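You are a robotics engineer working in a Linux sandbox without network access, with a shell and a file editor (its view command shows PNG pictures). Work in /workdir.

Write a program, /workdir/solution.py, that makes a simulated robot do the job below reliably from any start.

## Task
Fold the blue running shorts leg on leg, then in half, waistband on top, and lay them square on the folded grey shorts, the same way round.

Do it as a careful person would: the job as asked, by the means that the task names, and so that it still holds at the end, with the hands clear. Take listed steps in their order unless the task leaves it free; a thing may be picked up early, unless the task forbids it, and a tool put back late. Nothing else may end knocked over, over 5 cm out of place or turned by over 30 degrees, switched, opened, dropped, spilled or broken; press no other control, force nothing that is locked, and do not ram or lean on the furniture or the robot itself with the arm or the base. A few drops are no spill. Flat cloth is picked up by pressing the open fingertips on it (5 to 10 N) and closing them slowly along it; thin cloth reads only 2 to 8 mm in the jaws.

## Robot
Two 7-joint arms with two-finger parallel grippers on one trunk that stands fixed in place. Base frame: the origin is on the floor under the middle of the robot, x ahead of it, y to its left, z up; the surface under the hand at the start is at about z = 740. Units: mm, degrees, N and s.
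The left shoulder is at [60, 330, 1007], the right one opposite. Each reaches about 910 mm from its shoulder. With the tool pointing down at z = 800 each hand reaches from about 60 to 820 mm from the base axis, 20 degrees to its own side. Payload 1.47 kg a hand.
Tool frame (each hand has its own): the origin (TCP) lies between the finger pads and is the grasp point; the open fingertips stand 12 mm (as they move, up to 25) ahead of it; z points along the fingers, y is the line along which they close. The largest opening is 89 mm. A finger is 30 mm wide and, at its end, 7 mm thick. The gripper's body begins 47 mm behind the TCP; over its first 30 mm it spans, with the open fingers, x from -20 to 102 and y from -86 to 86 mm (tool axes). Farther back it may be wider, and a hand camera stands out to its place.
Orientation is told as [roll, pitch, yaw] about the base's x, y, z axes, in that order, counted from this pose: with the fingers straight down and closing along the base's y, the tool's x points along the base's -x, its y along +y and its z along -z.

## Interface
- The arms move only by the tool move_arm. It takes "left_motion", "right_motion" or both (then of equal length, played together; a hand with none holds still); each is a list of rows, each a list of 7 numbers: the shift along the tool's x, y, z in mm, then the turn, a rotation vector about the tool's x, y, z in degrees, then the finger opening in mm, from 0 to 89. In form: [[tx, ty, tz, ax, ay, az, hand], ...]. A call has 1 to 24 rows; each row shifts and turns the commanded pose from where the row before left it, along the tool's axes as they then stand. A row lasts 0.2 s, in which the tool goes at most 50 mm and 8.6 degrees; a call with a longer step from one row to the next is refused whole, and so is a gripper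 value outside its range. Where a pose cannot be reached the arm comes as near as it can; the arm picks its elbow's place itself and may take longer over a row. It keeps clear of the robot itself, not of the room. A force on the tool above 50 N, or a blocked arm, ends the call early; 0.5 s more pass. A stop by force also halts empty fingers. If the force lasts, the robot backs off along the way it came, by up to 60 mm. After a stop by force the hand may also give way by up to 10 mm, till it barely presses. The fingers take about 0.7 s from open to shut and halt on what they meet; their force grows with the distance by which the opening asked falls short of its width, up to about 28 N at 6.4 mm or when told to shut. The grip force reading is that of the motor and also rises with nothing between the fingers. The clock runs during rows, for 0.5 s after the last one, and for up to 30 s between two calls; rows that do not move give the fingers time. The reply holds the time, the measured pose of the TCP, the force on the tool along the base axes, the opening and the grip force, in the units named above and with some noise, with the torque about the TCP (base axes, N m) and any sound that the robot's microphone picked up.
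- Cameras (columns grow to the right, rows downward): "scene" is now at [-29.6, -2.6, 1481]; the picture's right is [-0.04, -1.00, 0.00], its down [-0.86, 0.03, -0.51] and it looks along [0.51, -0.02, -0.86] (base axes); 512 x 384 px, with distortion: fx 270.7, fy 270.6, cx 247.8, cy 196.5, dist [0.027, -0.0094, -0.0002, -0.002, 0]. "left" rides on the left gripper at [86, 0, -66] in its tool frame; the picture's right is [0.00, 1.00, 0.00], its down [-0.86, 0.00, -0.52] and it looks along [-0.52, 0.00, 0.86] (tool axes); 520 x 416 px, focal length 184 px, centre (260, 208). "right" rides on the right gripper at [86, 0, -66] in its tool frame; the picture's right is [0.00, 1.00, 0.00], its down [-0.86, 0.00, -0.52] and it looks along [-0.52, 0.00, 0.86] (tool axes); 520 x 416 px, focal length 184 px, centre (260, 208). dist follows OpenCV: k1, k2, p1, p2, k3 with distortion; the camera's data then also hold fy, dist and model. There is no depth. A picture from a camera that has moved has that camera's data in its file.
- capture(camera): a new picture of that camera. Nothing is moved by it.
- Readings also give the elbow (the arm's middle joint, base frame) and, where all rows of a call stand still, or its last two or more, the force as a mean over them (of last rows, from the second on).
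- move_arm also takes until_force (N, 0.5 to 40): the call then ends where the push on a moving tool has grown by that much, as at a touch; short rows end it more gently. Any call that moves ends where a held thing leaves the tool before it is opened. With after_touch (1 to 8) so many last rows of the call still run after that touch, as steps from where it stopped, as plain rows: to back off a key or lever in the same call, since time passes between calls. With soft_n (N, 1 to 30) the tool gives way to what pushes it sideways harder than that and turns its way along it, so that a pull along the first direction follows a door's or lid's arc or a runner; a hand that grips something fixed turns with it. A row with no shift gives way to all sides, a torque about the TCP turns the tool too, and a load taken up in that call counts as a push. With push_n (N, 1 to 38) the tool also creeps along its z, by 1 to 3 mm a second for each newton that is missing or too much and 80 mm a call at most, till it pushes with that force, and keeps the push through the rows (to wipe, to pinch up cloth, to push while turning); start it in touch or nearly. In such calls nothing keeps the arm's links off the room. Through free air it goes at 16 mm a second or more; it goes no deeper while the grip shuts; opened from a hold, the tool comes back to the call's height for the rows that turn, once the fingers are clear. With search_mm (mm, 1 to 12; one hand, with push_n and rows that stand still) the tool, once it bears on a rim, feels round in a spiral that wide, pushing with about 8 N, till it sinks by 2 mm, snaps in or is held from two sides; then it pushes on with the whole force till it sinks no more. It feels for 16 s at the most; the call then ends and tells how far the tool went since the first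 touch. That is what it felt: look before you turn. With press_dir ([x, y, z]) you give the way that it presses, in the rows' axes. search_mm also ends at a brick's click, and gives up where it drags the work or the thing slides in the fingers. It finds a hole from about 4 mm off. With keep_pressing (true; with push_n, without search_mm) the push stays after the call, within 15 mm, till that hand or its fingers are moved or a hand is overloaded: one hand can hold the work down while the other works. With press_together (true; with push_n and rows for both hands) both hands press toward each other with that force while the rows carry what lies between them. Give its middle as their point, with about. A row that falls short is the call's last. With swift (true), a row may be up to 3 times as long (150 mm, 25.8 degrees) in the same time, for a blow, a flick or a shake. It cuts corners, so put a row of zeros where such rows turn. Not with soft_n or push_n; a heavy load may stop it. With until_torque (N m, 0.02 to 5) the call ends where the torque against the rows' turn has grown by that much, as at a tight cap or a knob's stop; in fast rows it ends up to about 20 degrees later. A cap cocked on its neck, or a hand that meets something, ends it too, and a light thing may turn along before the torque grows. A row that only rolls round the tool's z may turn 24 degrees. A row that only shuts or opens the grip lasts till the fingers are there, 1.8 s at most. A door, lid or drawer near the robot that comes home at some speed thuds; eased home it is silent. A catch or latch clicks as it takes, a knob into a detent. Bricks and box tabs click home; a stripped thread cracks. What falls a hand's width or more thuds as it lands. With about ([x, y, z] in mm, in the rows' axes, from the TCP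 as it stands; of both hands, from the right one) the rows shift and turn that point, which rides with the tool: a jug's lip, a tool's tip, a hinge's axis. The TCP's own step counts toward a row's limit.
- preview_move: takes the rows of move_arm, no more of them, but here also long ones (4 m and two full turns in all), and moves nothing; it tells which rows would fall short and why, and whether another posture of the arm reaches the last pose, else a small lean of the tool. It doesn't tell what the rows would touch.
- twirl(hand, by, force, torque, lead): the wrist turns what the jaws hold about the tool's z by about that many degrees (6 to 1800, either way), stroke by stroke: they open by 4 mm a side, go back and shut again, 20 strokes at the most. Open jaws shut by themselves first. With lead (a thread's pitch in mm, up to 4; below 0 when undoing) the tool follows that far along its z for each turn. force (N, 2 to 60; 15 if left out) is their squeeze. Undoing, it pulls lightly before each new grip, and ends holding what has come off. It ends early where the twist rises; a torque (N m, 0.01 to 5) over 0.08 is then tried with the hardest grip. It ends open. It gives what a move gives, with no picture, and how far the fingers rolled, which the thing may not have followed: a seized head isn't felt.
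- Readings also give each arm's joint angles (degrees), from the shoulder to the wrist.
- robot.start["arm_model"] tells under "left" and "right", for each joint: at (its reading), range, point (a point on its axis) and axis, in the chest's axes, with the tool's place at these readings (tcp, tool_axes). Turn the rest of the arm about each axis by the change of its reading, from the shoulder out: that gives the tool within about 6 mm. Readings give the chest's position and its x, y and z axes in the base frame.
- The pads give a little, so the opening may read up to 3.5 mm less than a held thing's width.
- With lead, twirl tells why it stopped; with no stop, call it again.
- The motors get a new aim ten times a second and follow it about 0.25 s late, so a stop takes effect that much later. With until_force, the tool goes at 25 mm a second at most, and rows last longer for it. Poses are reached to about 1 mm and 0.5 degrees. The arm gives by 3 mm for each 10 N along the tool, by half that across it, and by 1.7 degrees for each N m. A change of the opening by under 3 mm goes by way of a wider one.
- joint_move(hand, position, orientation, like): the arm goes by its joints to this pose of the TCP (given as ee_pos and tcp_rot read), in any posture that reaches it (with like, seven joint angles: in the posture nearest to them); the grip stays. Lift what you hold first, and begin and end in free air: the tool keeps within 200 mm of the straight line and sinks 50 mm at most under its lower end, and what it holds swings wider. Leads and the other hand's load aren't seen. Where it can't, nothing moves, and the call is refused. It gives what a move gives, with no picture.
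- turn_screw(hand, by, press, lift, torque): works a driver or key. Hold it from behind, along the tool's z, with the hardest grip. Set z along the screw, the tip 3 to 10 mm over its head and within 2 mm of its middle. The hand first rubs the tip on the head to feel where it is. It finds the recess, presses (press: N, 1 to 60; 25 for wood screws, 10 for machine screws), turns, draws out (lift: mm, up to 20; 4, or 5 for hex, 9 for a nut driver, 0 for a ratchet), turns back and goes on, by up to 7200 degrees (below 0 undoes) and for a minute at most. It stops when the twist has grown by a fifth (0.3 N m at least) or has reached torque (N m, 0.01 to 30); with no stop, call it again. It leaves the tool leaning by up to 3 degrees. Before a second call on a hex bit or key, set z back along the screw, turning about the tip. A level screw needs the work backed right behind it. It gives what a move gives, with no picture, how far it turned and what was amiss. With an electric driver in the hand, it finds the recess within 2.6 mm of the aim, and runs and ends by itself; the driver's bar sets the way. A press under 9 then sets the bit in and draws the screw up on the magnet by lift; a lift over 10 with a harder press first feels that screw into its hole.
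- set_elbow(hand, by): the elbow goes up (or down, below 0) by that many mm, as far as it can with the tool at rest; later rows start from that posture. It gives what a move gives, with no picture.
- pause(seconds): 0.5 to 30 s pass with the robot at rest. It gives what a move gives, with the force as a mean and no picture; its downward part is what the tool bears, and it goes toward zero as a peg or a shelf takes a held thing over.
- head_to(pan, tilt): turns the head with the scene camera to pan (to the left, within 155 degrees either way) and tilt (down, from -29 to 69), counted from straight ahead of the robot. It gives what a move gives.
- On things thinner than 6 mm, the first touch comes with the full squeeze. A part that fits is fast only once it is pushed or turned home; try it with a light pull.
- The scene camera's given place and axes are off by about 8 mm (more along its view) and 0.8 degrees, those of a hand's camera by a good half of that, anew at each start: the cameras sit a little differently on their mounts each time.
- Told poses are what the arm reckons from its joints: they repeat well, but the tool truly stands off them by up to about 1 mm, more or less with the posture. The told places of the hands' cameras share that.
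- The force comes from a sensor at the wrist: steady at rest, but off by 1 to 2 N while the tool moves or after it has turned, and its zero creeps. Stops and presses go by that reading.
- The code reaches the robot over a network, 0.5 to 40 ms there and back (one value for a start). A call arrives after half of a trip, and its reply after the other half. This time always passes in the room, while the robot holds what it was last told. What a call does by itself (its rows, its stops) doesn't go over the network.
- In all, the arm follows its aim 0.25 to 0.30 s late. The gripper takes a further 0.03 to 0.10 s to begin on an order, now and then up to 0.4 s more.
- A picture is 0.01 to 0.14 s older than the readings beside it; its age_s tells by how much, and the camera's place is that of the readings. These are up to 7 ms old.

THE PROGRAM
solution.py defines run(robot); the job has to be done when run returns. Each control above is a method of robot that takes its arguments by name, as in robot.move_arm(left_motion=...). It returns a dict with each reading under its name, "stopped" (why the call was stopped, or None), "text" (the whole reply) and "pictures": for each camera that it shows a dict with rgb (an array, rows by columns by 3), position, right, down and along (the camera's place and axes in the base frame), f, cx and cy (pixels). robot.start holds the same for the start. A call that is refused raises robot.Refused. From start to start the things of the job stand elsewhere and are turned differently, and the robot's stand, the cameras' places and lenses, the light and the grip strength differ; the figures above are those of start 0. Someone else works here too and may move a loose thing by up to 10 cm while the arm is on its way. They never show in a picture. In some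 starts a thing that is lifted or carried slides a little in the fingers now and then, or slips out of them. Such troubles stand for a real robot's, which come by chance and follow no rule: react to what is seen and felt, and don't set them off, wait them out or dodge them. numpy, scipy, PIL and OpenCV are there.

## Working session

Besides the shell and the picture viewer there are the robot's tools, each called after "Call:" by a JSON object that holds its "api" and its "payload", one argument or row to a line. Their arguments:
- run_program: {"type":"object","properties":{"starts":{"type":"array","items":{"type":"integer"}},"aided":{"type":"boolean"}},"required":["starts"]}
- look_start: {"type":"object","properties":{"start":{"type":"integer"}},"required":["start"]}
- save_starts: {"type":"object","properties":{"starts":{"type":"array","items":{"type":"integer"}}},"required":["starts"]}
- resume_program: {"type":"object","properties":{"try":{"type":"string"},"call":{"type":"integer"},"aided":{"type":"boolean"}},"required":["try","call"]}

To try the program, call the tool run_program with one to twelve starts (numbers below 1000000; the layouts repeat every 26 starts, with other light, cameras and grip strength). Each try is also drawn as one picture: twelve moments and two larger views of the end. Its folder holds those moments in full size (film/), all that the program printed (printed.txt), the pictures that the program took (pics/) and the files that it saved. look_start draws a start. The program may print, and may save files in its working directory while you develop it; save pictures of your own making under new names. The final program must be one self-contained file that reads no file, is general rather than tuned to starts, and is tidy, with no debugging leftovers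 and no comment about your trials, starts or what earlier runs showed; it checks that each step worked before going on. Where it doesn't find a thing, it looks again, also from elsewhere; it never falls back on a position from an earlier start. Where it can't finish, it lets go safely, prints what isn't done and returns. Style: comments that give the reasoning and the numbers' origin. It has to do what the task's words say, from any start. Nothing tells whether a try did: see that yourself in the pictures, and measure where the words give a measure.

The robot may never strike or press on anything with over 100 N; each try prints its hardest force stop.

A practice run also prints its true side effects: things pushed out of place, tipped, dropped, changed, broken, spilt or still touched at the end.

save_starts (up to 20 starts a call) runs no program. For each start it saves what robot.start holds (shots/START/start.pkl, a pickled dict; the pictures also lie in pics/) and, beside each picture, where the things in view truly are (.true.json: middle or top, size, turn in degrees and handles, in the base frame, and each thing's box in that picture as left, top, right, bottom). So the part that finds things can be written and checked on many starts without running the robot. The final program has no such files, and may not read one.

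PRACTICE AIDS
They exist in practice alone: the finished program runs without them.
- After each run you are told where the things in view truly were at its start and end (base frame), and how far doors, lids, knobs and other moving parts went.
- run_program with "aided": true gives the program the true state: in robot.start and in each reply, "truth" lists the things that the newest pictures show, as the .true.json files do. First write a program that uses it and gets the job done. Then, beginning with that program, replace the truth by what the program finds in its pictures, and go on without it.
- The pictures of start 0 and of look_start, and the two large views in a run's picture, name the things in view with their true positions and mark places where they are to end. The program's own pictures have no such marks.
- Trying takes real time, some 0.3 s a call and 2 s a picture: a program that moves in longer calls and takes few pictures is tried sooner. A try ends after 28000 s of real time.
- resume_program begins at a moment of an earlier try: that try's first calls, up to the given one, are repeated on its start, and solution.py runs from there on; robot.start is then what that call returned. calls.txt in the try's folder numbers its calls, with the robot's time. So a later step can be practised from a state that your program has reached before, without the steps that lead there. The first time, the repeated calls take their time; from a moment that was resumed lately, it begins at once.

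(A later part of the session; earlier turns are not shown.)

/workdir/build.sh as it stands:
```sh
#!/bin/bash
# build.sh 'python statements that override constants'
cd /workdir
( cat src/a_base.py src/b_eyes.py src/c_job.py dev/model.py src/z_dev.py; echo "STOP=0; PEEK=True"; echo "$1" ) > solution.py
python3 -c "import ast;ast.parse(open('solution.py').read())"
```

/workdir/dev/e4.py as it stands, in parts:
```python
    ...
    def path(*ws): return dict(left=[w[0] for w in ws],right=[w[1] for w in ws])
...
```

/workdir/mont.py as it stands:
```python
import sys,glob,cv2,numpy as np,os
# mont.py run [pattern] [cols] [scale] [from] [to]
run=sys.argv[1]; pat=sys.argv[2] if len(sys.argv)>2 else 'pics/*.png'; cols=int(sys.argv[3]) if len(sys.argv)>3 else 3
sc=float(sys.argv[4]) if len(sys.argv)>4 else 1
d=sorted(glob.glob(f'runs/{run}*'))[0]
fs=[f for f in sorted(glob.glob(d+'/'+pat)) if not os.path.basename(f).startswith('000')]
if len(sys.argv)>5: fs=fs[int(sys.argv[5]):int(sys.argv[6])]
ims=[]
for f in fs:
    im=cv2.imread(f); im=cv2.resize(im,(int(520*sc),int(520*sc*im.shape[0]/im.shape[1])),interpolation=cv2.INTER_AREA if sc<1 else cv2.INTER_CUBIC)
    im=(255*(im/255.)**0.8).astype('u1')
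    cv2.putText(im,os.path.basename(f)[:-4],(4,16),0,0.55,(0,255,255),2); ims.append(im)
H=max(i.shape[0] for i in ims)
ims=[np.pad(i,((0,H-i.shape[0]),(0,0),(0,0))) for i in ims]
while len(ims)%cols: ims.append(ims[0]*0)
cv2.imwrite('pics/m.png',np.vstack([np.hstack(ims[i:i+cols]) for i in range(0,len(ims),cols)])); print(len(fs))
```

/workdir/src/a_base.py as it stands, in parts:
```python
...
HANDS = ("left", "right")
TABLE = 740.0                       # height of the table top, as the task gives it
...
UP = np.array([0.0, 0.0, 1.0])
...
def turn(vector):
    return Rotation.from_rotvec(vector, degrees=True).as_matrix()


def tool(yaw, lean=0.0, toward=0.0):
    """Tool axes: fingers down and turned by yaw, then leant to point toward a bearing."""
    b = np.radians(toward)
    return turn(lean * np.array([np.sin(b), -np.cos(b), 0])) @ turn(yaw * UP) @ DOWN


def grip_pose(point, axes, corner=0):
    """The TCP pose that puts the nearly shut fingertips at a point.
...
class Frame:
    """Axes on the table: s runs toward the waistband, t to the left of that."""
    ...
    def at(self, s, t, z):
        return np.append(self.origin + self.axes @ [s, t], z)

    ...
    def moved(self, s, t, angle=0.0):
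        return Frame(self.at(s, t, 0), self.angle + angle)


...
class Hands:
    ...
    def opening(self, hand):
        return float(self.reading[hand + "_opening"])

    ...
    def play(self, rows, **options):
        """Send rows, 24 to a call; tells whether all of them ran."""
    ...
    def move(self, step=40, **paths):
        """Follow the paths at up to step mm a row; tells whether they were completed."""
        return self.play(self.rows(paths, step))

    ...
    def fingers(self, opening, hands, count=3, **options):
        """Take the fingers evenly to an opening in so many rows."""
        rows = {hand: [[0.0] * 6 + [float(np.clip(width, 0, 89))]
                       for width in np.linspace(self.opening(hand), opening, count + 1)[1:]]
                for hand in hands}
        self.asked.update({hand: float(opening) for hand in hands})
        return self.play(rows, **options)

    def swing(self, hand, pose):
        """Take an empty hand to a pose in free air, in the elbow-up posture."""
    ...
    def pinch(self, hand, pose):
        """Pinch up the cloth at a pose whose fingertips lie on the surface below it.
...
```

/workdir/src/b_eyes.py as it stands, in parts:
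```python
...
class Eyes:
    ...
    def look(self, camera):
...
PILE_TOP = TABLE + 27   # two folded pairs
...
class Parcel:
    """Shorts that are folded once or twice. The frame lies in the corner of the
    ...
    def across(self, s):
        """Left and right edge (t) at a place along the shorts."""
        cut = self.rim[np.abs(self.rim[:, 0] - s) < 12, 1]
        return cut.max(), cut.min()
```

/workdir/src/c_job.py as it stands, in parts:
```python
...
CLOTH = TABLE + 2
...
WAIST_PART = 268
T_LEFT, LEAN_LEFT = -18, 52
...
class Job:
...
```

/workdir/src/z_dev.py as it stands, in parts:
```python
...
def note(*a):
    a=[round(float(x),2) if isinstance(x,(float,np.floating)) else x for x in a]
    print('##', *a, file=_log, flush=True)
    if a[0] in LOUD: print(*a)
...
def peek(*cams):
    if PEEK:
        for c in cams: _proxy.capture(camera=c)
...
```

```bash
cd /workdir && tail -12 runs/014_start45/log.txt | cut -c1-420; echo; tail -24 runs/014_start54/log.txt | cut -c1-480
```

```text
      T [[258, 200, 766], [279, -414, 745], [744, -275, 745], [734, 116, 750]] top 777 neck [738, -77, 742]
16 joint_move REFUSED it found no way there; nothing moved
17 joint_move  4s t 25.7 l [610, 285, 1000] [0, 0, -178] F[0.6, -0.4, -1.0] o40.2 q[2, 15, 3, 92, -1, 73, 7] 
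      T [[258, 200, 767], [279, -413, 745], [744, -275, 745], [734, 116, 750]] top 777 neck [738, -77, 742]
18 joint_move REFUSED it found no way there; nothing moved
19 joint_move  4s t 27.1 l [643, 237, 1079] [0, 0, -178] F[0.8, -0.3, -1.1] o40.2 q[9, 25, 0, 65, 0, 90, 11] 
      T [[258, 200, 767], [279, -413, 745], [744, -274, 745], [734, 116, 750]] top 777 neck [738, -77, 742]
20 joint_move REFUSED it found no way there; nothing moved
21 joint_move  7s t 29.3 l [716, 130, 951] [0, 0, -178] F[0.7, -0.3, -1.0] o40.2 q[16, 52, 2, 42, -1, 86, 20] 
      T [[258, 200, 766], [279, -413, 745], [744, -274, 745], [734, 116, 750]] top 777 neck [738, -77, 742]
22 joint_move REFUSED it found no way there; nothing moved
23 preview_move  0s left hand would fall short: row 1 (row 1: the arm is stretched; short by 29.0 mm and 0.0 degrees; no clear posture reaches the last pose from here; it does with the tool turned by [1.0, -30.0, 0.0] degrees about the base axes)

      T [[290, -183, 757], [286, -203, 742], [753, -55, 744], [750, -51, 757]] top 774 neck [728, 131, 761]
54 move_arm  5s t 87.9 r [496, -130, 803] [0, 0, 93] F[-0.3, 0.2, 0.3] o55.5 q[26, 16, -2, 126, 1, 38, 111]
55 move_arm  until_force=4 13s t 90.3 r [496, -130, 768] [0, 0, 93] F[-0.1, 0.0, 2.0] o55.5 q[26, 21, -1, 126, 1, 32, 111] stopped in row 5 (right hand): the force on the tool changed by as much as was asked; the commanded pose now lies on the row's line, as far along as the tool got 
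      T [[290, -182, 757], [287, -203, 742], [752, -55, 744], [750, -51, 758]] top 775 neck [728, 131, 761]
56 move_arm  push_n=7 20s t 93.7 r [498, -130, 770] [-1, 0, 93] F[0.0, 0.1, 8.0] o10.7 q[26, 21, -2, 126, 1, 32, 111] 
      T [[309, -189, 759], [303, -211, 742], [744, -64, 743], [742, -61, 757]] top 777 neck [728, 123, 759]
57 move_arm  7s t 95.1 l [485, 98, 848] [0, 52, 92] F[0.1, -1.6, -0.7] o6.3 q[10, 12, 2, 133, 76, 52, -136] r [494, -131, 842] [1, 0, 93] F[0.1, 1.7, -0.5] o10.7 q[26, 12, -2, 124, 1, 44, 111] 
      T [[332, -182, 757], [324, -204, 742], [713, -76, 744], [711, -73, 758]] top 848 neck [710, 112, 758]
58 capture left 1s
59 capture right 1s
60 move_arm  10s t 97.5 l [486, 97, 1099] [0, 52, 93] F[0.1, -1.3, -1.2] o6.3 q[8, -11, 0, 121, 56, 69, -99] r [495, -130, 1097] [0, 0, 93] F[-0.3, 1.1, -1.3] o10.7 q[26, 0, -1, 95, 0, 85, 112] 
      T [[485, -179, 891], [506, -180, 860], [514, -76, 821], [540, -74, 831]] top 1100 neck [550, 103, 837]
61 capture scene 1s
## lay 310 300 60 198
## lay 300 275 60 198
## lay 230 200 60 60
## lay 130 105 25 0
## lay 60 50 15 0
## lay 25 18 10 0
62 preview_move  1s left hand would fall short: row 1, 2 (row 1: the arm is stretched; short by 24.0 mm and 3.0 degrees; another posture of the arm reaches the last pose) 
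      T [[480, -181, 892], [502, -182, 861], [503, -77, 821], [527, -75, 830]] top 1100 neck [539, 102, 835]
## reach False
63 move_arm  15s t 101.1 l [758, -197, 1086] [-68, 26, 31] F[-0.1, -3.1, -2.1] o6.3 q[29, 67, 9, 24, 52, 40, -129] r [728, -436, 1088] [-60, 0, 78] F[0.2, 1.7, -1.2] o7.0 q[8, 11, -22, 115, -24, -6, 117] left hand out of reach, approached as far as the arm can: row 15 (row 15: the arm is stretched; short by 25.0 mm and 4.0 degrees) 
      T [[745, -488, 886], [689, -153, 741], [782, -85, 770], [800, -400, 839]] top 1093 neck [849, -247, 836]
```

View /workdir/runs/014_start54/film.png

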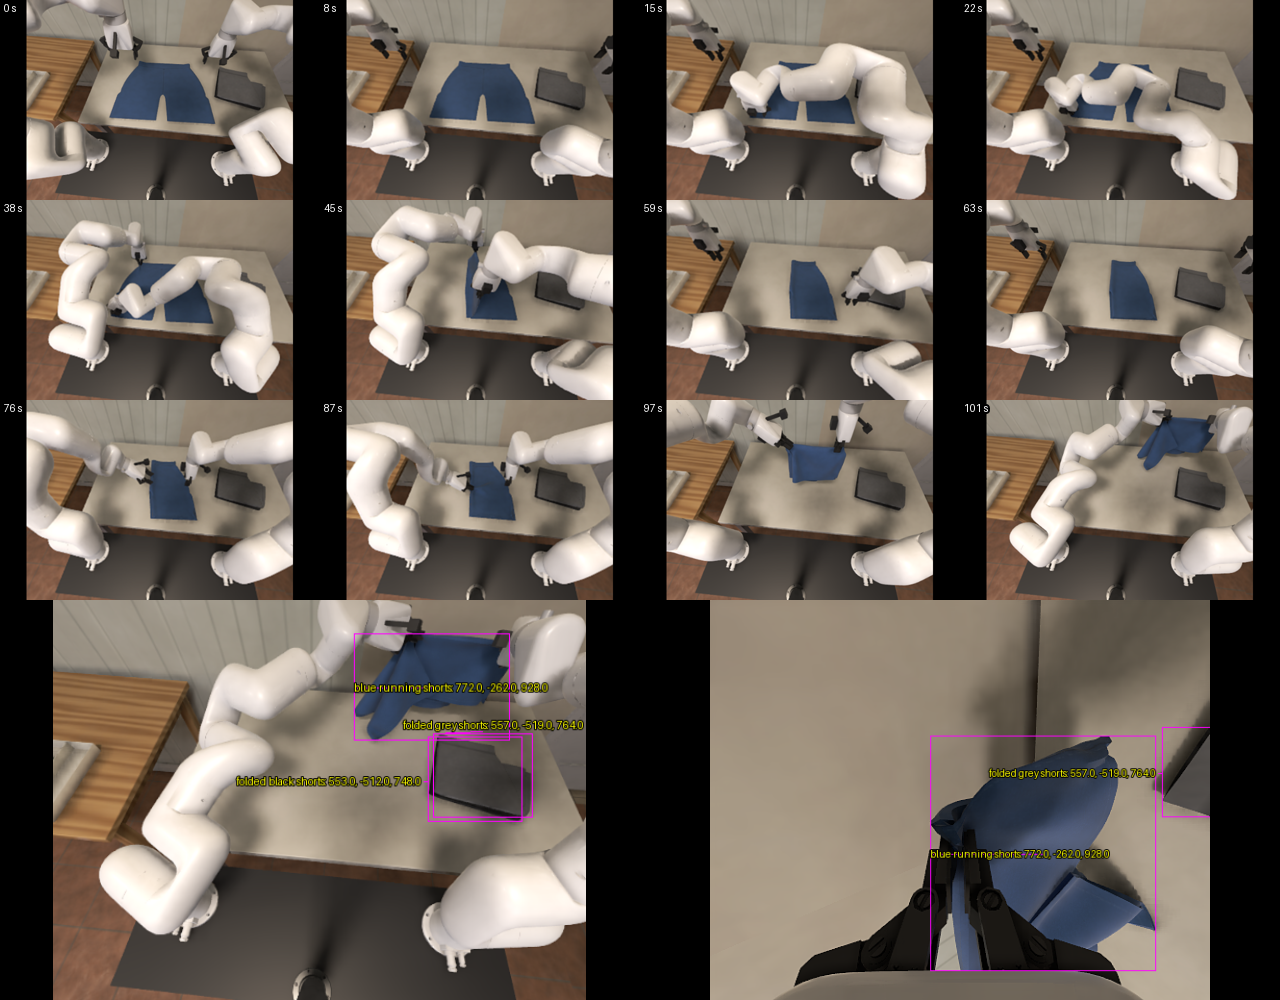

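```bash
cd /workdir && ls runs/014_start54/pics | tr '\n' ' '; python3 mont.py 014_start54 'pics/05*.png' 3 0.8; cp pics/m.png pics/m1.png; grep -A1 "push_n\|^6[0-9] move\|^7[0-9] move" runs/014_start68/log.txt | cut -c1-250 | tail -32
```

```text
000_left.json 000_left.png 000_right.json 000_right.png 000_scene.json 000_scene.png 005_left.json 005_left.png 006_right.json 006_right.png 007_scene.json 007_scene.png 012_right.json 012_right.png 017_right.json 017_right.png 021_left.json 021_left.png 027_left.json 027_left.png 031_right.json 031_right.png 032_left.json 032_left.png 034_left.json 034_left.png 035_right.json 035_right.png 039_left.json 039_left.png 040_right.json 040_right.png 047_scene.json 047_scene.png 049_right.json 049_right.png 051_right.json 051_right.png 059_left.json 059_left.png 060_right.json 060_right.png 070_left.json 070_left.png 071_right.json 071_right.png 073_scene.json 073_scene.png 2
      T [[258, 315, 742], [279, -313, 745], [744, -175, 745], [737, 213, 750]] top 757 neck [739, 22, 742]
--
21 move_arm  push_n=7 14s t 39.2 l [716, 202, 767] [0, 0, -178] F[-2.6, -0.1, 7.6] o4.4 q[10, 53, 1, 72, 0, 55, 13] 
      T [[257, 309, 769], [277, -305, 745], [750, -163, 745], [733, 204, 751]] top 775 neck [741, 35, 742]
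--
53 move_arm  push_n=7 12s t 80.2 l [475, 88, 771] [0, 52, 94] F[0.0, -0.7, 6.9] o7.3 q[11, 24, 2, 132, 87, 48, -149] 
      T [[289, -208, 757], [285, -200, 742], [747, -46, 743], [745, -48, 755]] top 770 neck [720, 136, 760]
--
56 move_arm  push_n=7 12s t 86.3 r [494, -144, 769] [0, 0, 94] F[0.8, -0.3, 7.5] o11.7 q[25, 20, -2, 128, 2, 32, 108] 
      T [[314, -210, 763], [302, -208, 742], [738, -59, 743], [736, -62, 755]] top 774 neck [721, 122, 761]
--
60 move_arm  10s t 90.5 l [474, 90, 1100] [0, 52, 94] F[0.5, -0.5, -1.8] o6.8 q[10, -14, 1, 124, 56, 67, -98] r [491, -146, 1096] [0, 0, 94] F[0.4, 0.6, -0.7] o11.7 q[25, -2, -2, 97, 0, 84, 109] 
      T [[449, -177, 893], [499, -175, 861], [491, -78, 819], [509, -83, 826]] top 1098 neck [506, 97, 825]
--
63 move_arm  21s t 95.7 l [670, -322, 1088] [-71, 23, 33] F[0.2, 0.3, -3.6] o6.4 q[43, 66, 10, 30, 43, 20, -121] r [640, -553, 1086] [-60, 0, 82] F[1.0, 0.4, 0.2] o7.3 q[73, -14, -86, 124, 42, -4, 33] 
      T [[626, -578, 891], [680, -592, 861], [685, -485, 825], [715, -508, 844]] top 1089 neck [762, -335, 844]
--
67 move_arm  17s t 99.9 l [493, -370, 900] [-37, 46, 54] F[0.1, -0.6, -1.2] o5.9 q[49, 54, 15, 68, 58, 13, -110] r [460, -603, 900] [-25, 0, 82] F[0.3, 1.1, 0.3] o5.3 q[29, -8, -65, 141, 14, 21, 48] 
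      T [[519, -644, 773], [596, -629, 742], [662, -555, 741], [667, -577, 749]] top 900 neck [694, -390, 758]
--
70 move_arm  10s t 102.2 l [398, -357, 817] [-17, 51, 69] F[1.5, -0.6, 0.6] o5.9 q[46, 54, 25, 81, 71, 9, -117] r [363, -590, 815] [-10, 0, 82] F[1.5, 0.6, 0.9] o5.3 q[21, -3, -64, 151, 7, 22, 49] 
      T [[513, -647, 773], [571, -646, 773], [632, -557, 776], [616, -576, 783]] top 816 neck [651, -394, 797]
--
73 move_arm  5s t 104.0 l [397, -357, 816] [-16, 51, 69] F[0.5, -0.2, -0.5] o49.9 q[46, 54, 25, 81, 71, 10, -117] r [363, -590, 815] [-10, 0, 82] F[0.1, 0.1, 0.5] o50.4 q[22, -3, -64, 150, 9, 23, 48] 
      T [[513, -647, 773], [572, -646, 773], [632, -557, 775], [617, -576, 783]] top 806 neck [652, -393, 795]
74 move_arm  2s t 105.1 l [386, -355, 888] [-16, 51, 69] F[0.1, 0.5, -0.7] o49.9 q[49, 43, 20, 86, 65, 13, -105] r [353, -589, 886] [-10, 0, 82] F[0.3, -0.1, 0.6] o50.4 q[8, -21, -52, 148, -18, 39, 68]
75 move_arm  2s t 108.9 l [452, 98, 952] [-16, 51, 69] F[0.3, 0.2, -0.4] o49.9 q[3, -5, 7, 137, 65, 60, -134]
76 joint_move  2s t 111.9 l [480, 480, 1001] [0, 0, -180] F[0.4, -0.3, 1.4] o49.9 q[-17, -6, -3, 118, 0, 68, -19]
77 move_arm  1s t 113.1 r [353, -589, 941] [-10, 0, 82] F[0.7, -0.1, 0.0] o50.4 q[4, -28, -46, 143, -19, 50, 70]
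78 joint_move  1s t 114.9 r [450, -500, 1070] [0, 0, 90] F[0.1, 0.0, 0.5] o50.4 q[-23, -10, -1, 111, 0, 79, 67]
79 move_arm  1s t 116.7 l [480, 480, 1000] [0, 0, -180] F[0.6, -0.1, 1.1] o88.9 q[-17, -6, -3, 118, 0, 68, -19] r [450, -500, 1070] [0, 0, 90] F[0.1, -0.3, 0.8] o88.9 q[-23, -10, -1, 111, 0, 79, 67]
80 joint_move  1s t 117.9 r [494, -514, 1110] [0, 0, 90] F[0.3, -0.2, 0.7] o88.9 q[-22, -1, 0, 94, 0, 86, 67]
```

View /workdir/pics/m1.png

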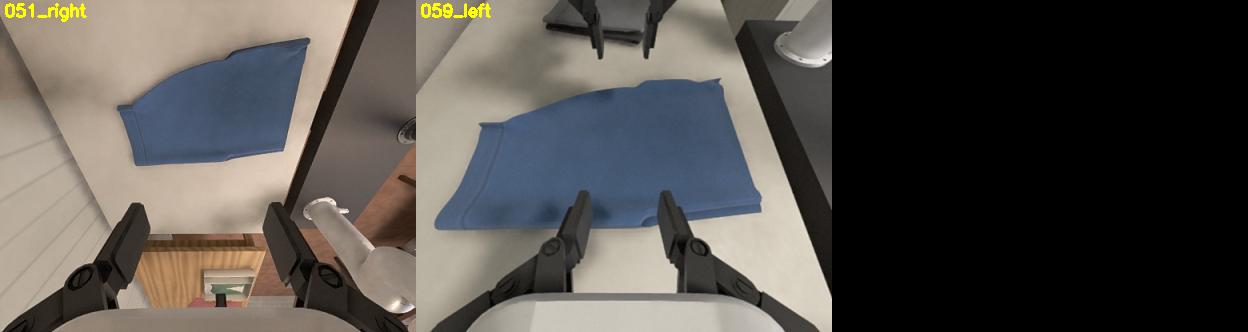

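```bash
cd /workdir && python3 - <<'E'
import cv2,glob,numpy as np,os
fs=sorted(glob.glob('runs/014_start68/pics/*.png'))
fs=[f for f in fs if int(os.path.basename(f)[:3])>=60 and 'scene' not in f]
print([os.path.basename(f) for f in fs])
ims=[]
for f in [f for f in fs if 'right' in f][-5:-1]+[f for f in fs if 'left' in f][-4:]:
    im=cv2.imread(f)[40:400,80:440]; im=(255*(im/255.)**0.6).astype('u1').copy()
    cv2.putText(im,os.path.basename(f)[:-4],(4,16),0,0.55,(0,255,255),2); ims.append(im)
cv2.imwrite('pics/m.png',np.vstack([np.hstack(ims[:4]),np.hstack(ims[4:])]))
E
grep -o "^[0-9]* move_arm.* r \[.*" runs/013_start8/log.txt runs/013_start5/log.txt | sed 's/q\[[^]]*\]//g; s/F\[[^]]*\]//g' | grep -v "o[2-8][0-9]\." | cut -c1-170 | tail -22
```

```text
['060_right.png', '070_left.png', '071_right.png', '077_left.png', '078_right.png', '081_left.png', '082_right.png', '085_left.png', '086_right.png', '097_right.png']
runs/013_start8/log.txt:12 move_arm  push_n=7 32s t 25.5 r [278, 407, 770] [0, 22, -160]  o7.0  
runs/013_start8/log.txt:14 move_arm  9s t 27.1 r [283, 394, 785] [-33, 10, -162]  o3.8  
runs/013_start8/log.txt:21 move_arm  10s t 41.0 l [709, 303, 805] [0, 0, -177]  o6.1  r [285, 380, 832] [-33, 11, -162]  o3.8  
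runs/013_start8/log.txt:22 move_arm  21s t 44.9 l [714, 87, 905] [0, 19, -177]  o4.5  r [303, 14, 998] [-14, -1, 179]  o3.8  
runs/013_start8/log.txt:25 move_arm  25s t 48.4 l [709, -24, 783] [0, 30, -178]  o4.5  r [300, -159, 782] [0, 0, 163]  o3.8  
runs/013_start8/log.txt:48 move_arm  push_n=7 25s t 84.8 l [474, 71, 773] [0, 40, 93]  o7.0  r [486, -134, 770] [0, 0, 94]  o8.0  
runs/013_start8/log.txt:49 move_arm  11s t 86.1 l [471, 75, 845] [0, 40, 94]  o6.7  r [484, -135, 843] [1, 0, 93]  o8.0  
runs/013_start8/log.txt:52 move_arm  17s t 88.6 l [474, 74, 1102] [0, 40, 93]  o6.7  r [484, -136, 1096] [0, 0, 93]  o8.0  
runs/013_start8/log.txt:55 move_arm  29s t 92.6 l [564, -284, 1099] [-37, 34, 70]  o6.7  r [578, -494, 1093] [-30, 0, 93]  o7.0  
runs/013_start8/log.txt:59 move_arm  19s t 96.1 l [387, -292, 903] [-31, 36, 73]  o6.4  r [398, -502, 899] [-25, 0, 93]  o7.0  
runs/013_start8/log.txt:62 move_arm  18s t 99.1 l [289, -298, 818] [-13, 39, 84]  o6.4  r [300, -506, 816] [-10, 0, 92]  o6.7  
runs/013_start5/log.txt:12 move_arm  push_n=7 10s t 19.4 r [282, 255, 768] [0, 0, 179]  o2.4  
runs/013_start5/log.txt:14 move_arm  7s t 21.0 r [281, 238, 784] [-34, -2, 180]  o2.4  
runs/013_start5/log.txt:21 move_arm  18s t 37.8 l [716, 298, 805] [0, 0, -177]  o4.9  r [282, 379, 830] [-35, -2, 180]  o2.4  
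runs/013_start5/log.txt:22 move_arm  24s t 41.8 l [718, 83, 905] [0, 19, -177]  o4.9  r [298, 13, 1004] [-14, 0, -177]  o2.4  
runs/013_start5/log.txt:25 move_arm  30s t 45.9 l [718, -24, 784] [0, 30, -177]  o4.9  r [318, -167, 782] [0, 0, -173]  o2.4  
runs/013_start5/log.txt:48 move_arm  push_n=7 22s t 76.0 l [480, 73, 772] [0, 41, 94]  o13.5  r [497, -132, 770] [0, 0, 94]  o8.4  
runs/013_start5/log.txt:49 move_arm  8s t 77.5 l [477, 76, 846] [0, 40, 95]  o7.3  r [494, -133, 842] [0, 0, 94]  o8.1  
runs/013_start5/log.txt:52 move_arm  15s t 79.9 l [478, 78, 1102] [0, 40, 94]  o7.3  r [494, -132, 1096] [0, 0, 94]  o8.1  
runs/013_start5/log.txt:55 move_arm  28s t 84.1 l [531, -399, 1088] [-62, 22, 70]  o6.5  r [590, -601, 1088] [-55, 0, 105]  o7.3  
runs/013_start5/log.txt:59 move_arm  16s t 87.2 l [373, -450, 902] [-32, 36, 85]  o6.5  r [428, -654, 899] [-25, 0, 105]  o6.8  
runs/013_start5/log.txt:62 move_arm  13s t 89.4 l [277, -475, 820] [-13, 39, 97]  o6.5  r [333, -679, 815] [-10, 0, 105]  o6.8  
```

View /workdir/pics/m.png

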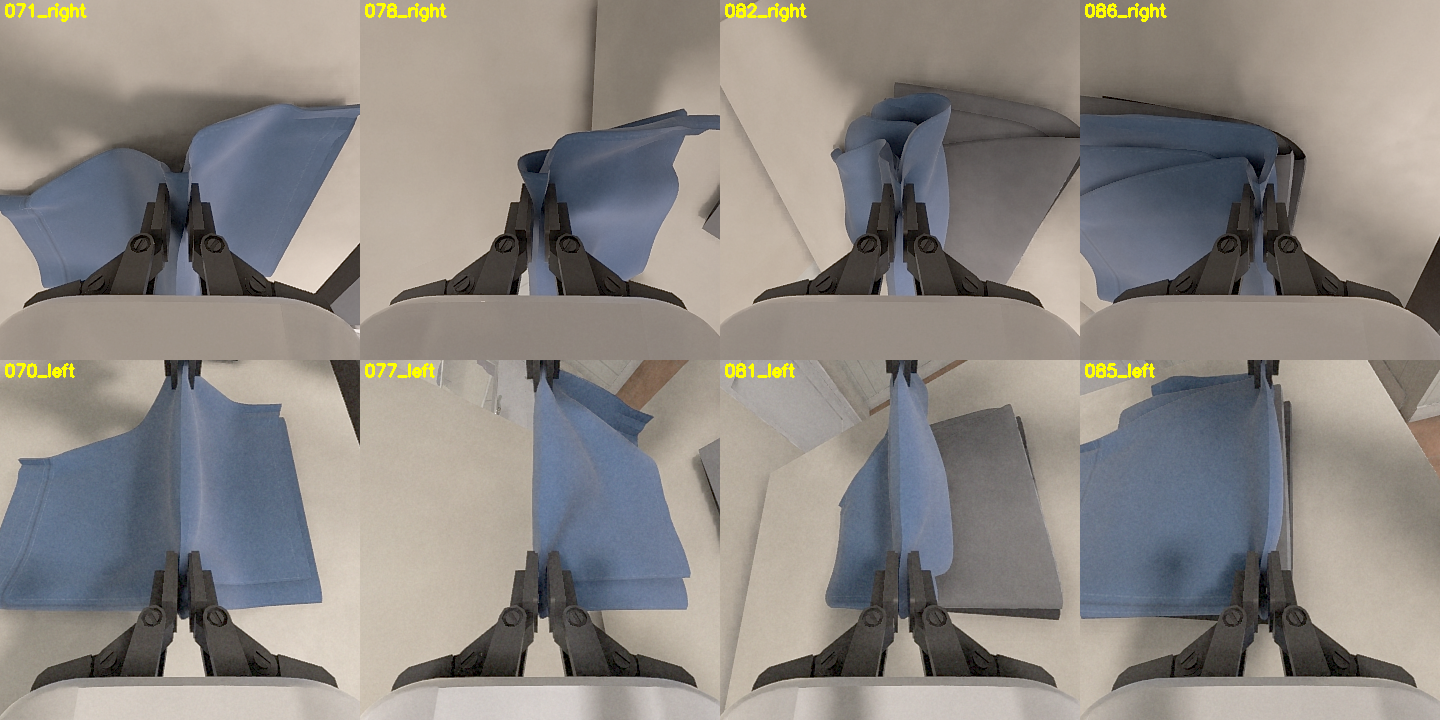

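```bash
cd /workdir && grep -n "joint_move\|capture\|##" runs/014_start54/log.txt | cut -c1-120 | sed -n '18,40p'; mkdir -p dev; cat > dev/exp1.py <<'E'
def _run(robot):
    job=Job(robot); hands=job.hands
    parcel=Parcel(job.eyes.look("right"), Frame((500,-40),2), TABLE+10)
    left,right=parcel.across(-WAIST_PART); f=parcel.frame
    def grips(z,phi,ds=0,st=0):
        tip = turn(f.angle * UP) @ turn([0, -phi, 0])
        return (grip_pose(f.at(-WAIST_PART+ds, T_LEFT, z), tip @ tool(90, LEAN_LEFT, -90), -1),
                grip_pose(f.at(-WAIST_PART+ds, right+IN_R-st, z), tip @ tool(90)))
    def both(*pairs):
        return {"left": [pair[0] for pair in pairs], "right": [pair[1] for pair in pairs]}
    for hand, pose in reversed(list(zip(HANDS, grips(CLOTH + 100, 0)))): hands.swing(hand, pose)
    hands.fingers(WIDE, HANDS, 2)
    for hand,pose in list(zip(HANDS, grips(CLOTH, 0)))[::ORDER]: hands.pinch(hand,pose)
    hands.move(20, **both(grips(CLOTH+80,0))); peek('left','right')
    hands.move(30, **both(grips(CLOTH+330,0))); peek('right')
    out=[]
    for st in (0,8,16):
        hands.move(40, **both(grips(CLOTH+330,60,100,st)))
        hands.move(40, **both(grips(CLOTH+330,0,0,st))); peek('right')
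        T=[t for t in hands.reading['truth'] if 'blue' in t['name']][0]
        out.append((st,hands.opening('left'),hands.opening('right'),[int(c[2]) for c in T['own_corners']],hands.reading['right_ft_force'][1]))
    note('result',out)
E
./build.sh "$(cat dev/exp1.py; echo 'WIDE=56; IN_R=35; ORDER=1')"
```

```text
43:28 capture left 1s
44:29 capture right 1s
49:32 capture left 1s
50:33 capture right 0s
52:35 joint_move  1s t 57.2 l [481, 479, 1000] [0, 0, 180] F[0.1, 0.3, -0.3] o25.5 q[-14, -6, -6, 118, -1, 68, -19]
54:37 joint_move  1s t 60.5 r [450, -500, 1070] [0, 0, 90] F[-0.6, 0.3, -0.4] o25.9 q[-23, -10, 0, 111, 0, 79, 67]
56:39 capture scene 1s
57:40 joint_move  1s t 65.5 r [536, -498, 1110] [0, 0, 90] F[-0.7, 0.2, 0.1] o88.8 q[-21, 6, 2, 86, 0, 88, 71]
58:41 capture right 1s
59:## pile [ 558.2 -513. ] -12.53 0.99 0.5
60:42 joint_move  1s t 67.5 r [519, -43, 1110] [0, 0, 90] F[-0.6, 0.0, 0.0] o88.8 q[32, 14, 1, 76, 0, 90, 122]
61:43 capture right 1s
62:## parcel [751.9 118. ] 2.83 481.21 301.47 119268.0 1.75
63:## across 1.2 -270.77
64:44 joint_move  1s t 70.0 r [496, -131, 940] [0, 0, 93] F[-0.5, 0.1, -0.1] o88.8 q[26, 3, -2, 118, 0, 59, 112]
66:46 joint_move  2s t 73.7 l [485, 97, 940] [0, 52, 93] F[0.3, 0.0, -0.4] o88.8 q[5, 0, 5, 133, 67, 56, -121]
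69:49 capture left 1s
70:50 capture right 1s
83:58 capture left 1s
84:59 capture right 1s
87:61 capture scene 1s
88:## lay 310 300 60 198
89:## lay 300 275 60 198
```

Call:
{"api": "resume_program", "payload": {
  "try": "014_start54",
  "call": 42,
  "aided": true
}}

```text
start 54: the program ran to its end; ended at 110 s after 26 calls; force stops 0; side effects: run shorts is still touched; picture: runs/015_start54/film.png
truly, at the start (base frame, mm): blue running shorts middle [503.0, 10.0, 743.0], its own corners (two of the hem, then the upper outer ends) [[254.0, 319.0, 746.0], [276.0, -315.0, 746.0], [751.0, -180.0, 747.0], [737.0, 212.0, 751.0]], the middle of its top edge [745.0, 18.0, 742.0], 100% lying open; folded grey shorts middle [557.0, -519.0, 764.0], turned -102.0 degrees; folded black shorts middle [553.0, -512.0, 748.0], turned -105.0 degrees
truly, at the end (base frame, mm): blue running shorts middle [485.0, -36.0, 966.0], its own corners (two of the hem, then the upper outer ends) [[433.0, -175.0, 900.0], [475.0, -190.0, 858.0], [482.0, -89.0, 815.0], [521.0, -87.0, 829.0]], the middle of its top edge [523.0, 88.0, 831.0], 9% lying open
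result [(0, 5.9, 6.7, [900, 864, 819, 829], 2.3), (8, 5.5, 5.9, [901, 862, 818, 829], 7.1), (16, 5.2, 5.2, [900, 858, 815, 829], 12.6)]
```

```bash
cd /workdir && cat > dev/exp2.py <<'E'
def _run(robot):
    job=Job(robot); hands=job.hands; hands.asked={h:0.0 for h in HANDS}
    f=Frame((558.2,-513),-12.53).moved(-139,149)
    tip = turn(f.angle * UP) @ turn([0, -60, 0]); z=PILE_TOP+305
    L=grip_pose(f.at(310, T_LEFT+198, z), tip @ tool(90, LEAN_LEFT, -90), -1); R=grip_pose(f.at(310,-270.77+35+198,z),tip@tool(90))
    rows=hands.rows({'left':[L],'right':[R]},30)
    n=len(rows['left'])
    for i in range(0,n,CH):
        hands.play({h:r[i:i+CH] for h,r in rows.items()}); peek('right')
    robot.pause(seconds=1)
E
./build.sh "$(cat dev/exp2.py; echo 'CH=3')"
```

```text
(no output)
```

Call:
{"api": "resume_program", "payload": {
  "try": "014_start54",
  "call": 61,
  "aided": true
}}

```text
start 54: the program ran to its end; ended at 106 s after 11 calls; force stops 0; side effects: run shorts is still touched; picture: runs/016_start54/film.png
truly, at the start (base frame, mm): blue running shorts middle [503.0, 10.0, 743.0], its own corners (two of the hem, then the upper outer ends) [[254.0, 319.0, 746.0], [276.0, -315.0, 746.0], [751.0, -180.0, 747.0], [737.0, 212.0, 751.0]], the middle of its top edge [745.0, 18.0, 742.0], 100% lying open; folded grey shorts middle [557.0, -519.0, 764.0], turned -102.0 degrees; folded black shorts middle [553.0, -512.0, 748.0], turned -105.0 degrees
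truly, at the end (base frame, mm): blue running shorts middle [775.0, -265.0, 928.0], its own corners (two of the hem, then the upper outer ends) [[729.0, -484.0, 885.0], [690.0, -151.0, 743.0], [761.0, -112.0, 764.0], [798.0, -397.0, 837.0]], the middle of its top edge [858.0, -249.0, 841.0], 13% lying open; folded grey shorts middle [557.0, -519.0, 764.0], turned -102.0 degrees; folded black shorts middle [553.0, -512.0, 748.0], turned -105.0 degrees
```

```bash
cd /workdir && cut -c1-260 runs/016_start54/log.txt
```

```text
1 move_arm  11s t 98.6 l [544, 35, 1097] [-19, 52, 75] F[0.4, -0.1, -1.1] o6.3 q[12, -1, 4, 112, 61, 58, -109] r [542, -191, 1096] [-12, 1, 90] F[-0.1, 0.2, -0.9] o10.4 q[22, -5, -4, 104, -6, 69, 110] 
      T [[535, -242, 888], [557, -245, 859], [563, -137, 820], [587, -140, 830]] top 1098 neck [603, 39, 834]
2 capture right 1s 
      T [[535, -243, 888], [556, -245, 859], [562, -137, 820], [586, -140, 830]] top 1098 neck [602, 39, 833]
3 move_arm  19s t 100.6 l [602, -27, 1094] [-37, 48, 58] F[0.1, -0.2, -1.8] o5.9 q[16, 11, 8, 101, 64, 47, -120] r [589, -252, 1093] [-24, 2, 87] F[0.2, 0.1, -0.7] o10.0 q[18, -7, -7, 112, -11, 52, 109] 
      T [[603, -302, 884], [534, -76, 744], [608, 54, 759], [637, -207, 827]] top 1095 neck [719, -63, 848] 
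      G [557, -519, 764] -12
4 capture right 1s 
      T [[604, -303, 884], [534, -75, 744], [604, 58, 760], [637, -207, 826]] top 1095 neck [719, -61, 848]
5 move_arm  11s t 101.8 l [660, -89, 1092] [-51, 41, 46] F[0.1, -0.5, -1.8] o5.9 q[19, 25, 11, 86, 65, 39, -130] r [635, -312, 1091] [-36, 2, 84] F[0.1, -0.2, -0.5] o7.8 q[14, -6, -10, 117, -15, 34, 109] 
      T [[655, -368, 886], [588, -57, 743], [670, -5, 761], [694, -273, 830]] top 1092 neck [773, -137, 846]
6 capture right 1s
7 move_arm  13s t 103.1 l [718, -151, 1089] [-62, 33, 36] F[-0.2, -0.3, -2.0] o5.9 q[23, 42, 12, 64, 62, 35, -136] r [682, -374, 1089] [-48, 1, 80] F[0.2, -0.4, -0.9] o7.8 q[9, 0, -14, 119, -20, 14, 112] 
      T [[693, -430, 885], [656, -110, 743], [733, -55, 765], [746, -339, 832]] top 1092 neck [822, -205, 842]
8 capture right 2s 
      T [[693, -430, 885], [655, -110, 743], [732, -53, 766], [745, -339, 832]] top 1092 neck [821, -204, 842]
9 move_arm  14s t 104.3 l [756, -198, 1086] [-68, 26, 31] F[-0.3, -3.4, -1.8] o6.3 q[29, 66, 10, 26, 53, 39, -131] r [728, -433, 1087] [-60, 0, 78] F[0.3, 2.3, -1.0] o6.7 q[9, 11, -23, 115, -26, -7, 120] left hand out of reach, approached as far as the arm can
      T [[731, -486, 886], [704, -158, 743], [759, -101, 766], [801, -399, 838]] top 1087 neck [857, -247, 839]
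10 capture right 1s 
      T [[731, -486, 886], [703, -158, 743], [757, -100, 767], [800, -399, 837]] top 1087 neck [856, -246, 838]
11 pause  14s t 105.8 
      T [[729, -484, 885], [690, -151, 743], [761, -112, 764], [798, -397, 837]] top 1087 neck [858, -249, 841]
```

```bash
cd /workdir && grep -A1 push_n runs/015_start54/log.txt | cut -c1-200; ls runs/015_start54/pics runs/016_start54/pics | grep png | tr '\n' ' '; python3 - <<'E'
import cv2,glob,numpy as np,os
r15=sorted(glob.glob('runs/015_start54/pics/*right.png')); r16=sorted(glob.glob('runs/016_start54/pics/*right.png'))
fs=['runs/014_start54/pics/060_right.png','runs/014_start54/pics/071_right.png',r16[-5],r16[-4],'runs/014_start68/pics/071_right.png',r15[-5],r15[-4],r15[-1]]
ims=[]
for f in fs:
    im=cv2.imread(f)[110:310,160:360]; im=cv2.resize(im,(380,380),interpolation=cv2.INTER_CUBIC); im=np.clip(255*(im/np.percentile(im,98))**0.7,0,255).astype('u1').copy()
    cv2.putText(im,f[5:16]+os.path.basename(f)[:-4],(4,16),0,0.55,(0,255,255),2); ims.append(im)
cv2.imwrite('pics/m.png',np.vstack([np.hstack(ims[:4]),np.hstack(ims[4:])]))
E
```

```text
9 move_arm  push_n=7 15s t 83.4 l [483, 94, 770] [0, 52, 92] F[0.0, -0.8, 6.5] o7.0 q[10, 25, 2, 130, 84, 49, -148] 
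      T [[289, -183, 757], [285, -198, 742], [750, -50, 744], [747, -46, 758]] top 776 neck [719, 133, 764]
--
12 move_arm  push_n=7 15s t 90.2 r [495, -129, 771] [0, 0, 93] F[-0.2, 1.8, 6.4] o8.5 q[26, 20, -1, 127, 1, 32, 111] 
      T [[321, -200, 757], [306, -210, 742], [740, -62, 743], [737, -58, 758]] top 781 neck [718, 123, 762]
053_right.png 070_left.png 071_right.png 073_right.png 077_right.png 081_right.png 085_right.png 077_scene.png 079_right.png 081_right.png 083_right.png 086_right.png 088_right.png 
```

View /workdir/pics/m.png

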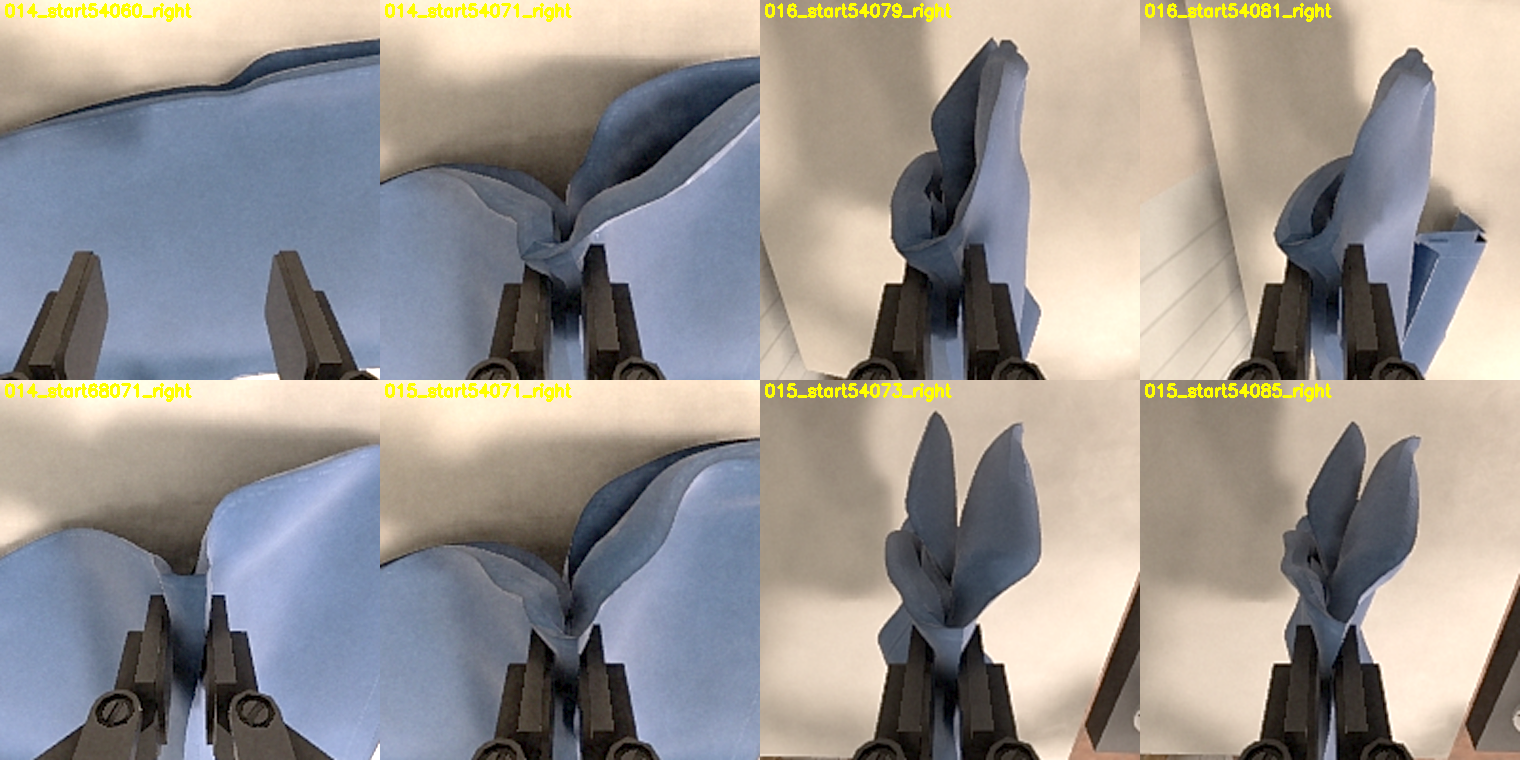

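```bash
cd /workdir && ./build.sh "$(cat dev/exp1.py; echo 'WIDE=82; IN_R=35; ORDER=1')"
```

```text
(no output)
```

Call:
{"api": "resume_program", "payload": {
  "try": "014_start54",
  "call": 42,
  "aided": true
}}

```text
start 54: the program ran to its end; ended at 112 s after 26 calls; force stops 0; side effects: run shorts is still touched; picture: runs/017_start54/film.png
truly, at the start (base frame, mm): blue running shorts middle [503.0, 10.0, 743.0], its own corners (two of the hem, then the upper outer ends) [[254.0, 319.0, 746.0], [276.0, -315.0, 746.0], [751.0, -180.0, 747.0], [737.0, 212.0, 751.0]], the middle of its top edge [745.0, 18.0, 742.0], 100% lying open; folded grey shorts middle [557.0, -519.0, 764.0], turned -102.0 degrees; folded black shorts middle [553.0, -512.0, 748.0], turned -105.0 degrees
truly, at the end (base frame, mm): blue running shorts middle [486.0, -35.0, 973.0], its own corners (two of the hem, then the upper outer ends) [[459.0, -177.0, 897.0], [489.0, -187.0, 861.0], [485.0, -81.0, 822.0], [520.0, -93.0, 839.0]], the middle of its top edge [522.0, 89.0, 839.0], 9% lying open
result [(0, 5.9, 10.7, [898, 871, 828, 838], 0.2), (8, 5.5, 9.6, [898, 868, 826, 839], 1.9), (16, 5.5, 7.8, [897, 861, 822, 839], 5.0)]
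```

```bash
cd /workdir && cat > zoom.py <<'E'
import cv2,glob,numpy as np,os,sys
ims=[]
for f in sys.argv[1:]:
    im=cv2.imread(f)[100:340,140:380]; im=cv2.resize(im,(360,360),interpolation=cv2.INTER_CUBIC); im=np.clip(255*(im/np.percentile(im,98))**0.7,0,255).astype('u1').copy()
    cv2.putText(im,f[5:9]+os.path.basename(f)[:-4],(4,16),0,0.55,(0,255,255),2); ims.append(im)
n=min(4,len(ims))
while len(ims)%n: ims.append(ims[0]*0)
cv2.imwrite('pics/m.png',np.vstack([np.hstack(ims[i:i+n]) for i in range(0,len(ims),n)]))
E
grep -A1 push_n runs/017_start54/log.txt | cut -c1-300; python3 zoom.py $(ls runs/017_start54/pics/*.png | sed -n '2,4p;7p')
```

```text
9 move_arm  push_n=7 50s t 83.8 l [484, 94, 770] [-1, 52, 93] F[0.5, -0.5, 7.9] o8.1 q[10, 25, 3, 131, 85, 49, -149] 
      T [[289, -184, 757], [285, -198, 742], [747, -44, 743], [744, -41, 757]] top 781 neck [710, 140, 761]
--
12 move_arm  push_n=7 42s t 91.9 r [496, -130, 770] [0, 0, 93] F[1.0, 0.3, 7.2] o12.6 q[26, 21, -2, 127, 1, 32, 112] 
      T [[332, -199, 759], [321, -213, 742], [730, -68, 743], [727, -65, 757]] top 786 neck [713, 119, 759]
```

View /workdir/pics/m.png

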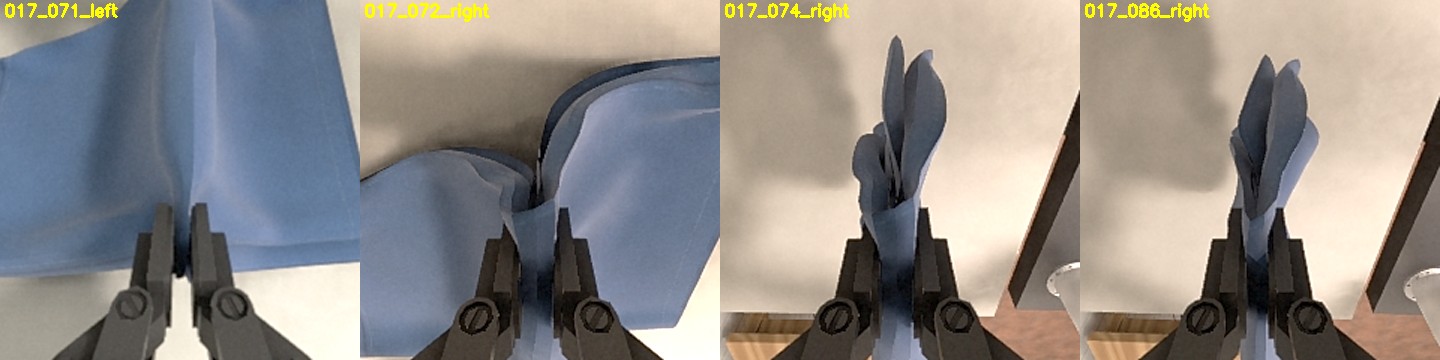

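```bash
cd /workdir && cat > dev/exp3.py <<'E'
def _run(robot):
    job=Job(robot); hands=job.hands; hands.asked={h:0.0 for h in HANDS}
    out=[hands.opening('right')]
    place,axes=hands.pose('right'); tip=place+axes@[0,0,25]
    for op in OPS:
        if op[0]=='open':
            hands.fingers(op[1],['right'],2); hands.fingers(0,['right'],3,push_n=7)
        if op[0]=='tilt':
            hands.move(20,right=[grip_pose(tip+op[2]*UP,turn([0,-op[1],0])@axes)])
        if op[0]=='twist':
            hands.move(20,right=[grip_pose(tip+op[2]*UP,turn([0,0,op[1]])@axes)])
        out.append((op,hands.opening('right'))); peek('right')
    note('result',out)
E
./build.sh "$(cat dev/exp3.py; echo "OPS=[('tilt',30,8),('tilt',-30,8),('twist',25,8),('twist',-25,8),('tilt',0,0),('open',24),('open',34)]")"
```

```text
(no output)
```

Call:
{"api": "resume_program", "payload": {
  "try": "014_start54",
  "call": 56
}}

```text
start 54: the program ran to its end; ended at 111 s after 16 calls; force stops 0; side effects: run shorts is still touched; picture: runs/018_start54/film.png
truly, at the start (base frame, mm): blue running shorts middle [503.0, 10.0, 743.0], its own corners (two of the hem, then the upper outer ends) [[254.0, 319.0, 746.0], [276.0, -315.0, 746.0], [751.0, -180.0, 747.0], [737.0, 212.0, 751.0]], the middle of its top edge [745.0, 18.0, 742.0], 100% lying open; folded grey shorts middle [557.0, -519.0, 764.0], turned -102.0 degrees; folded black shorts middle [553.0, -512.0, 748.0], turned -105.0 degrees
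truly, at the end (base frame, mm): blue running shorts middle [516.0, -26.0, 746.0], its own corners (two of the hem, then the upper outer ends) [[318.0, -195.0, 756.0], [303.0, -211.0, 742.0], [740.0, -69.0, 743.0], [737.0, -69.0, 756.0]], the middle of its top edge [730.0, 116.0, 761.0], 47% lying open; folded black shorts middle [553.0, -512.0, 748.0], turned -105.0 degrees; folded grey shorts middle [557.0, -519.0, 764.0], turned -102.0 degrees
result [10.7, (('tilt', 30, 8), 10.4), (('tilt', -30, 8), 10.4), (('twist', 25, 8), 10.4), (('twist', -25, 8), 10.0), (('tilt', 0, 0), 10.4), (('open', 24), 10.4), (('open', 34), 10.7)]
```

```bash
cd /workdir && python3 zoom.py $(ls runs/018_start54/pics/*right.png)
```

```text
(no output)
```

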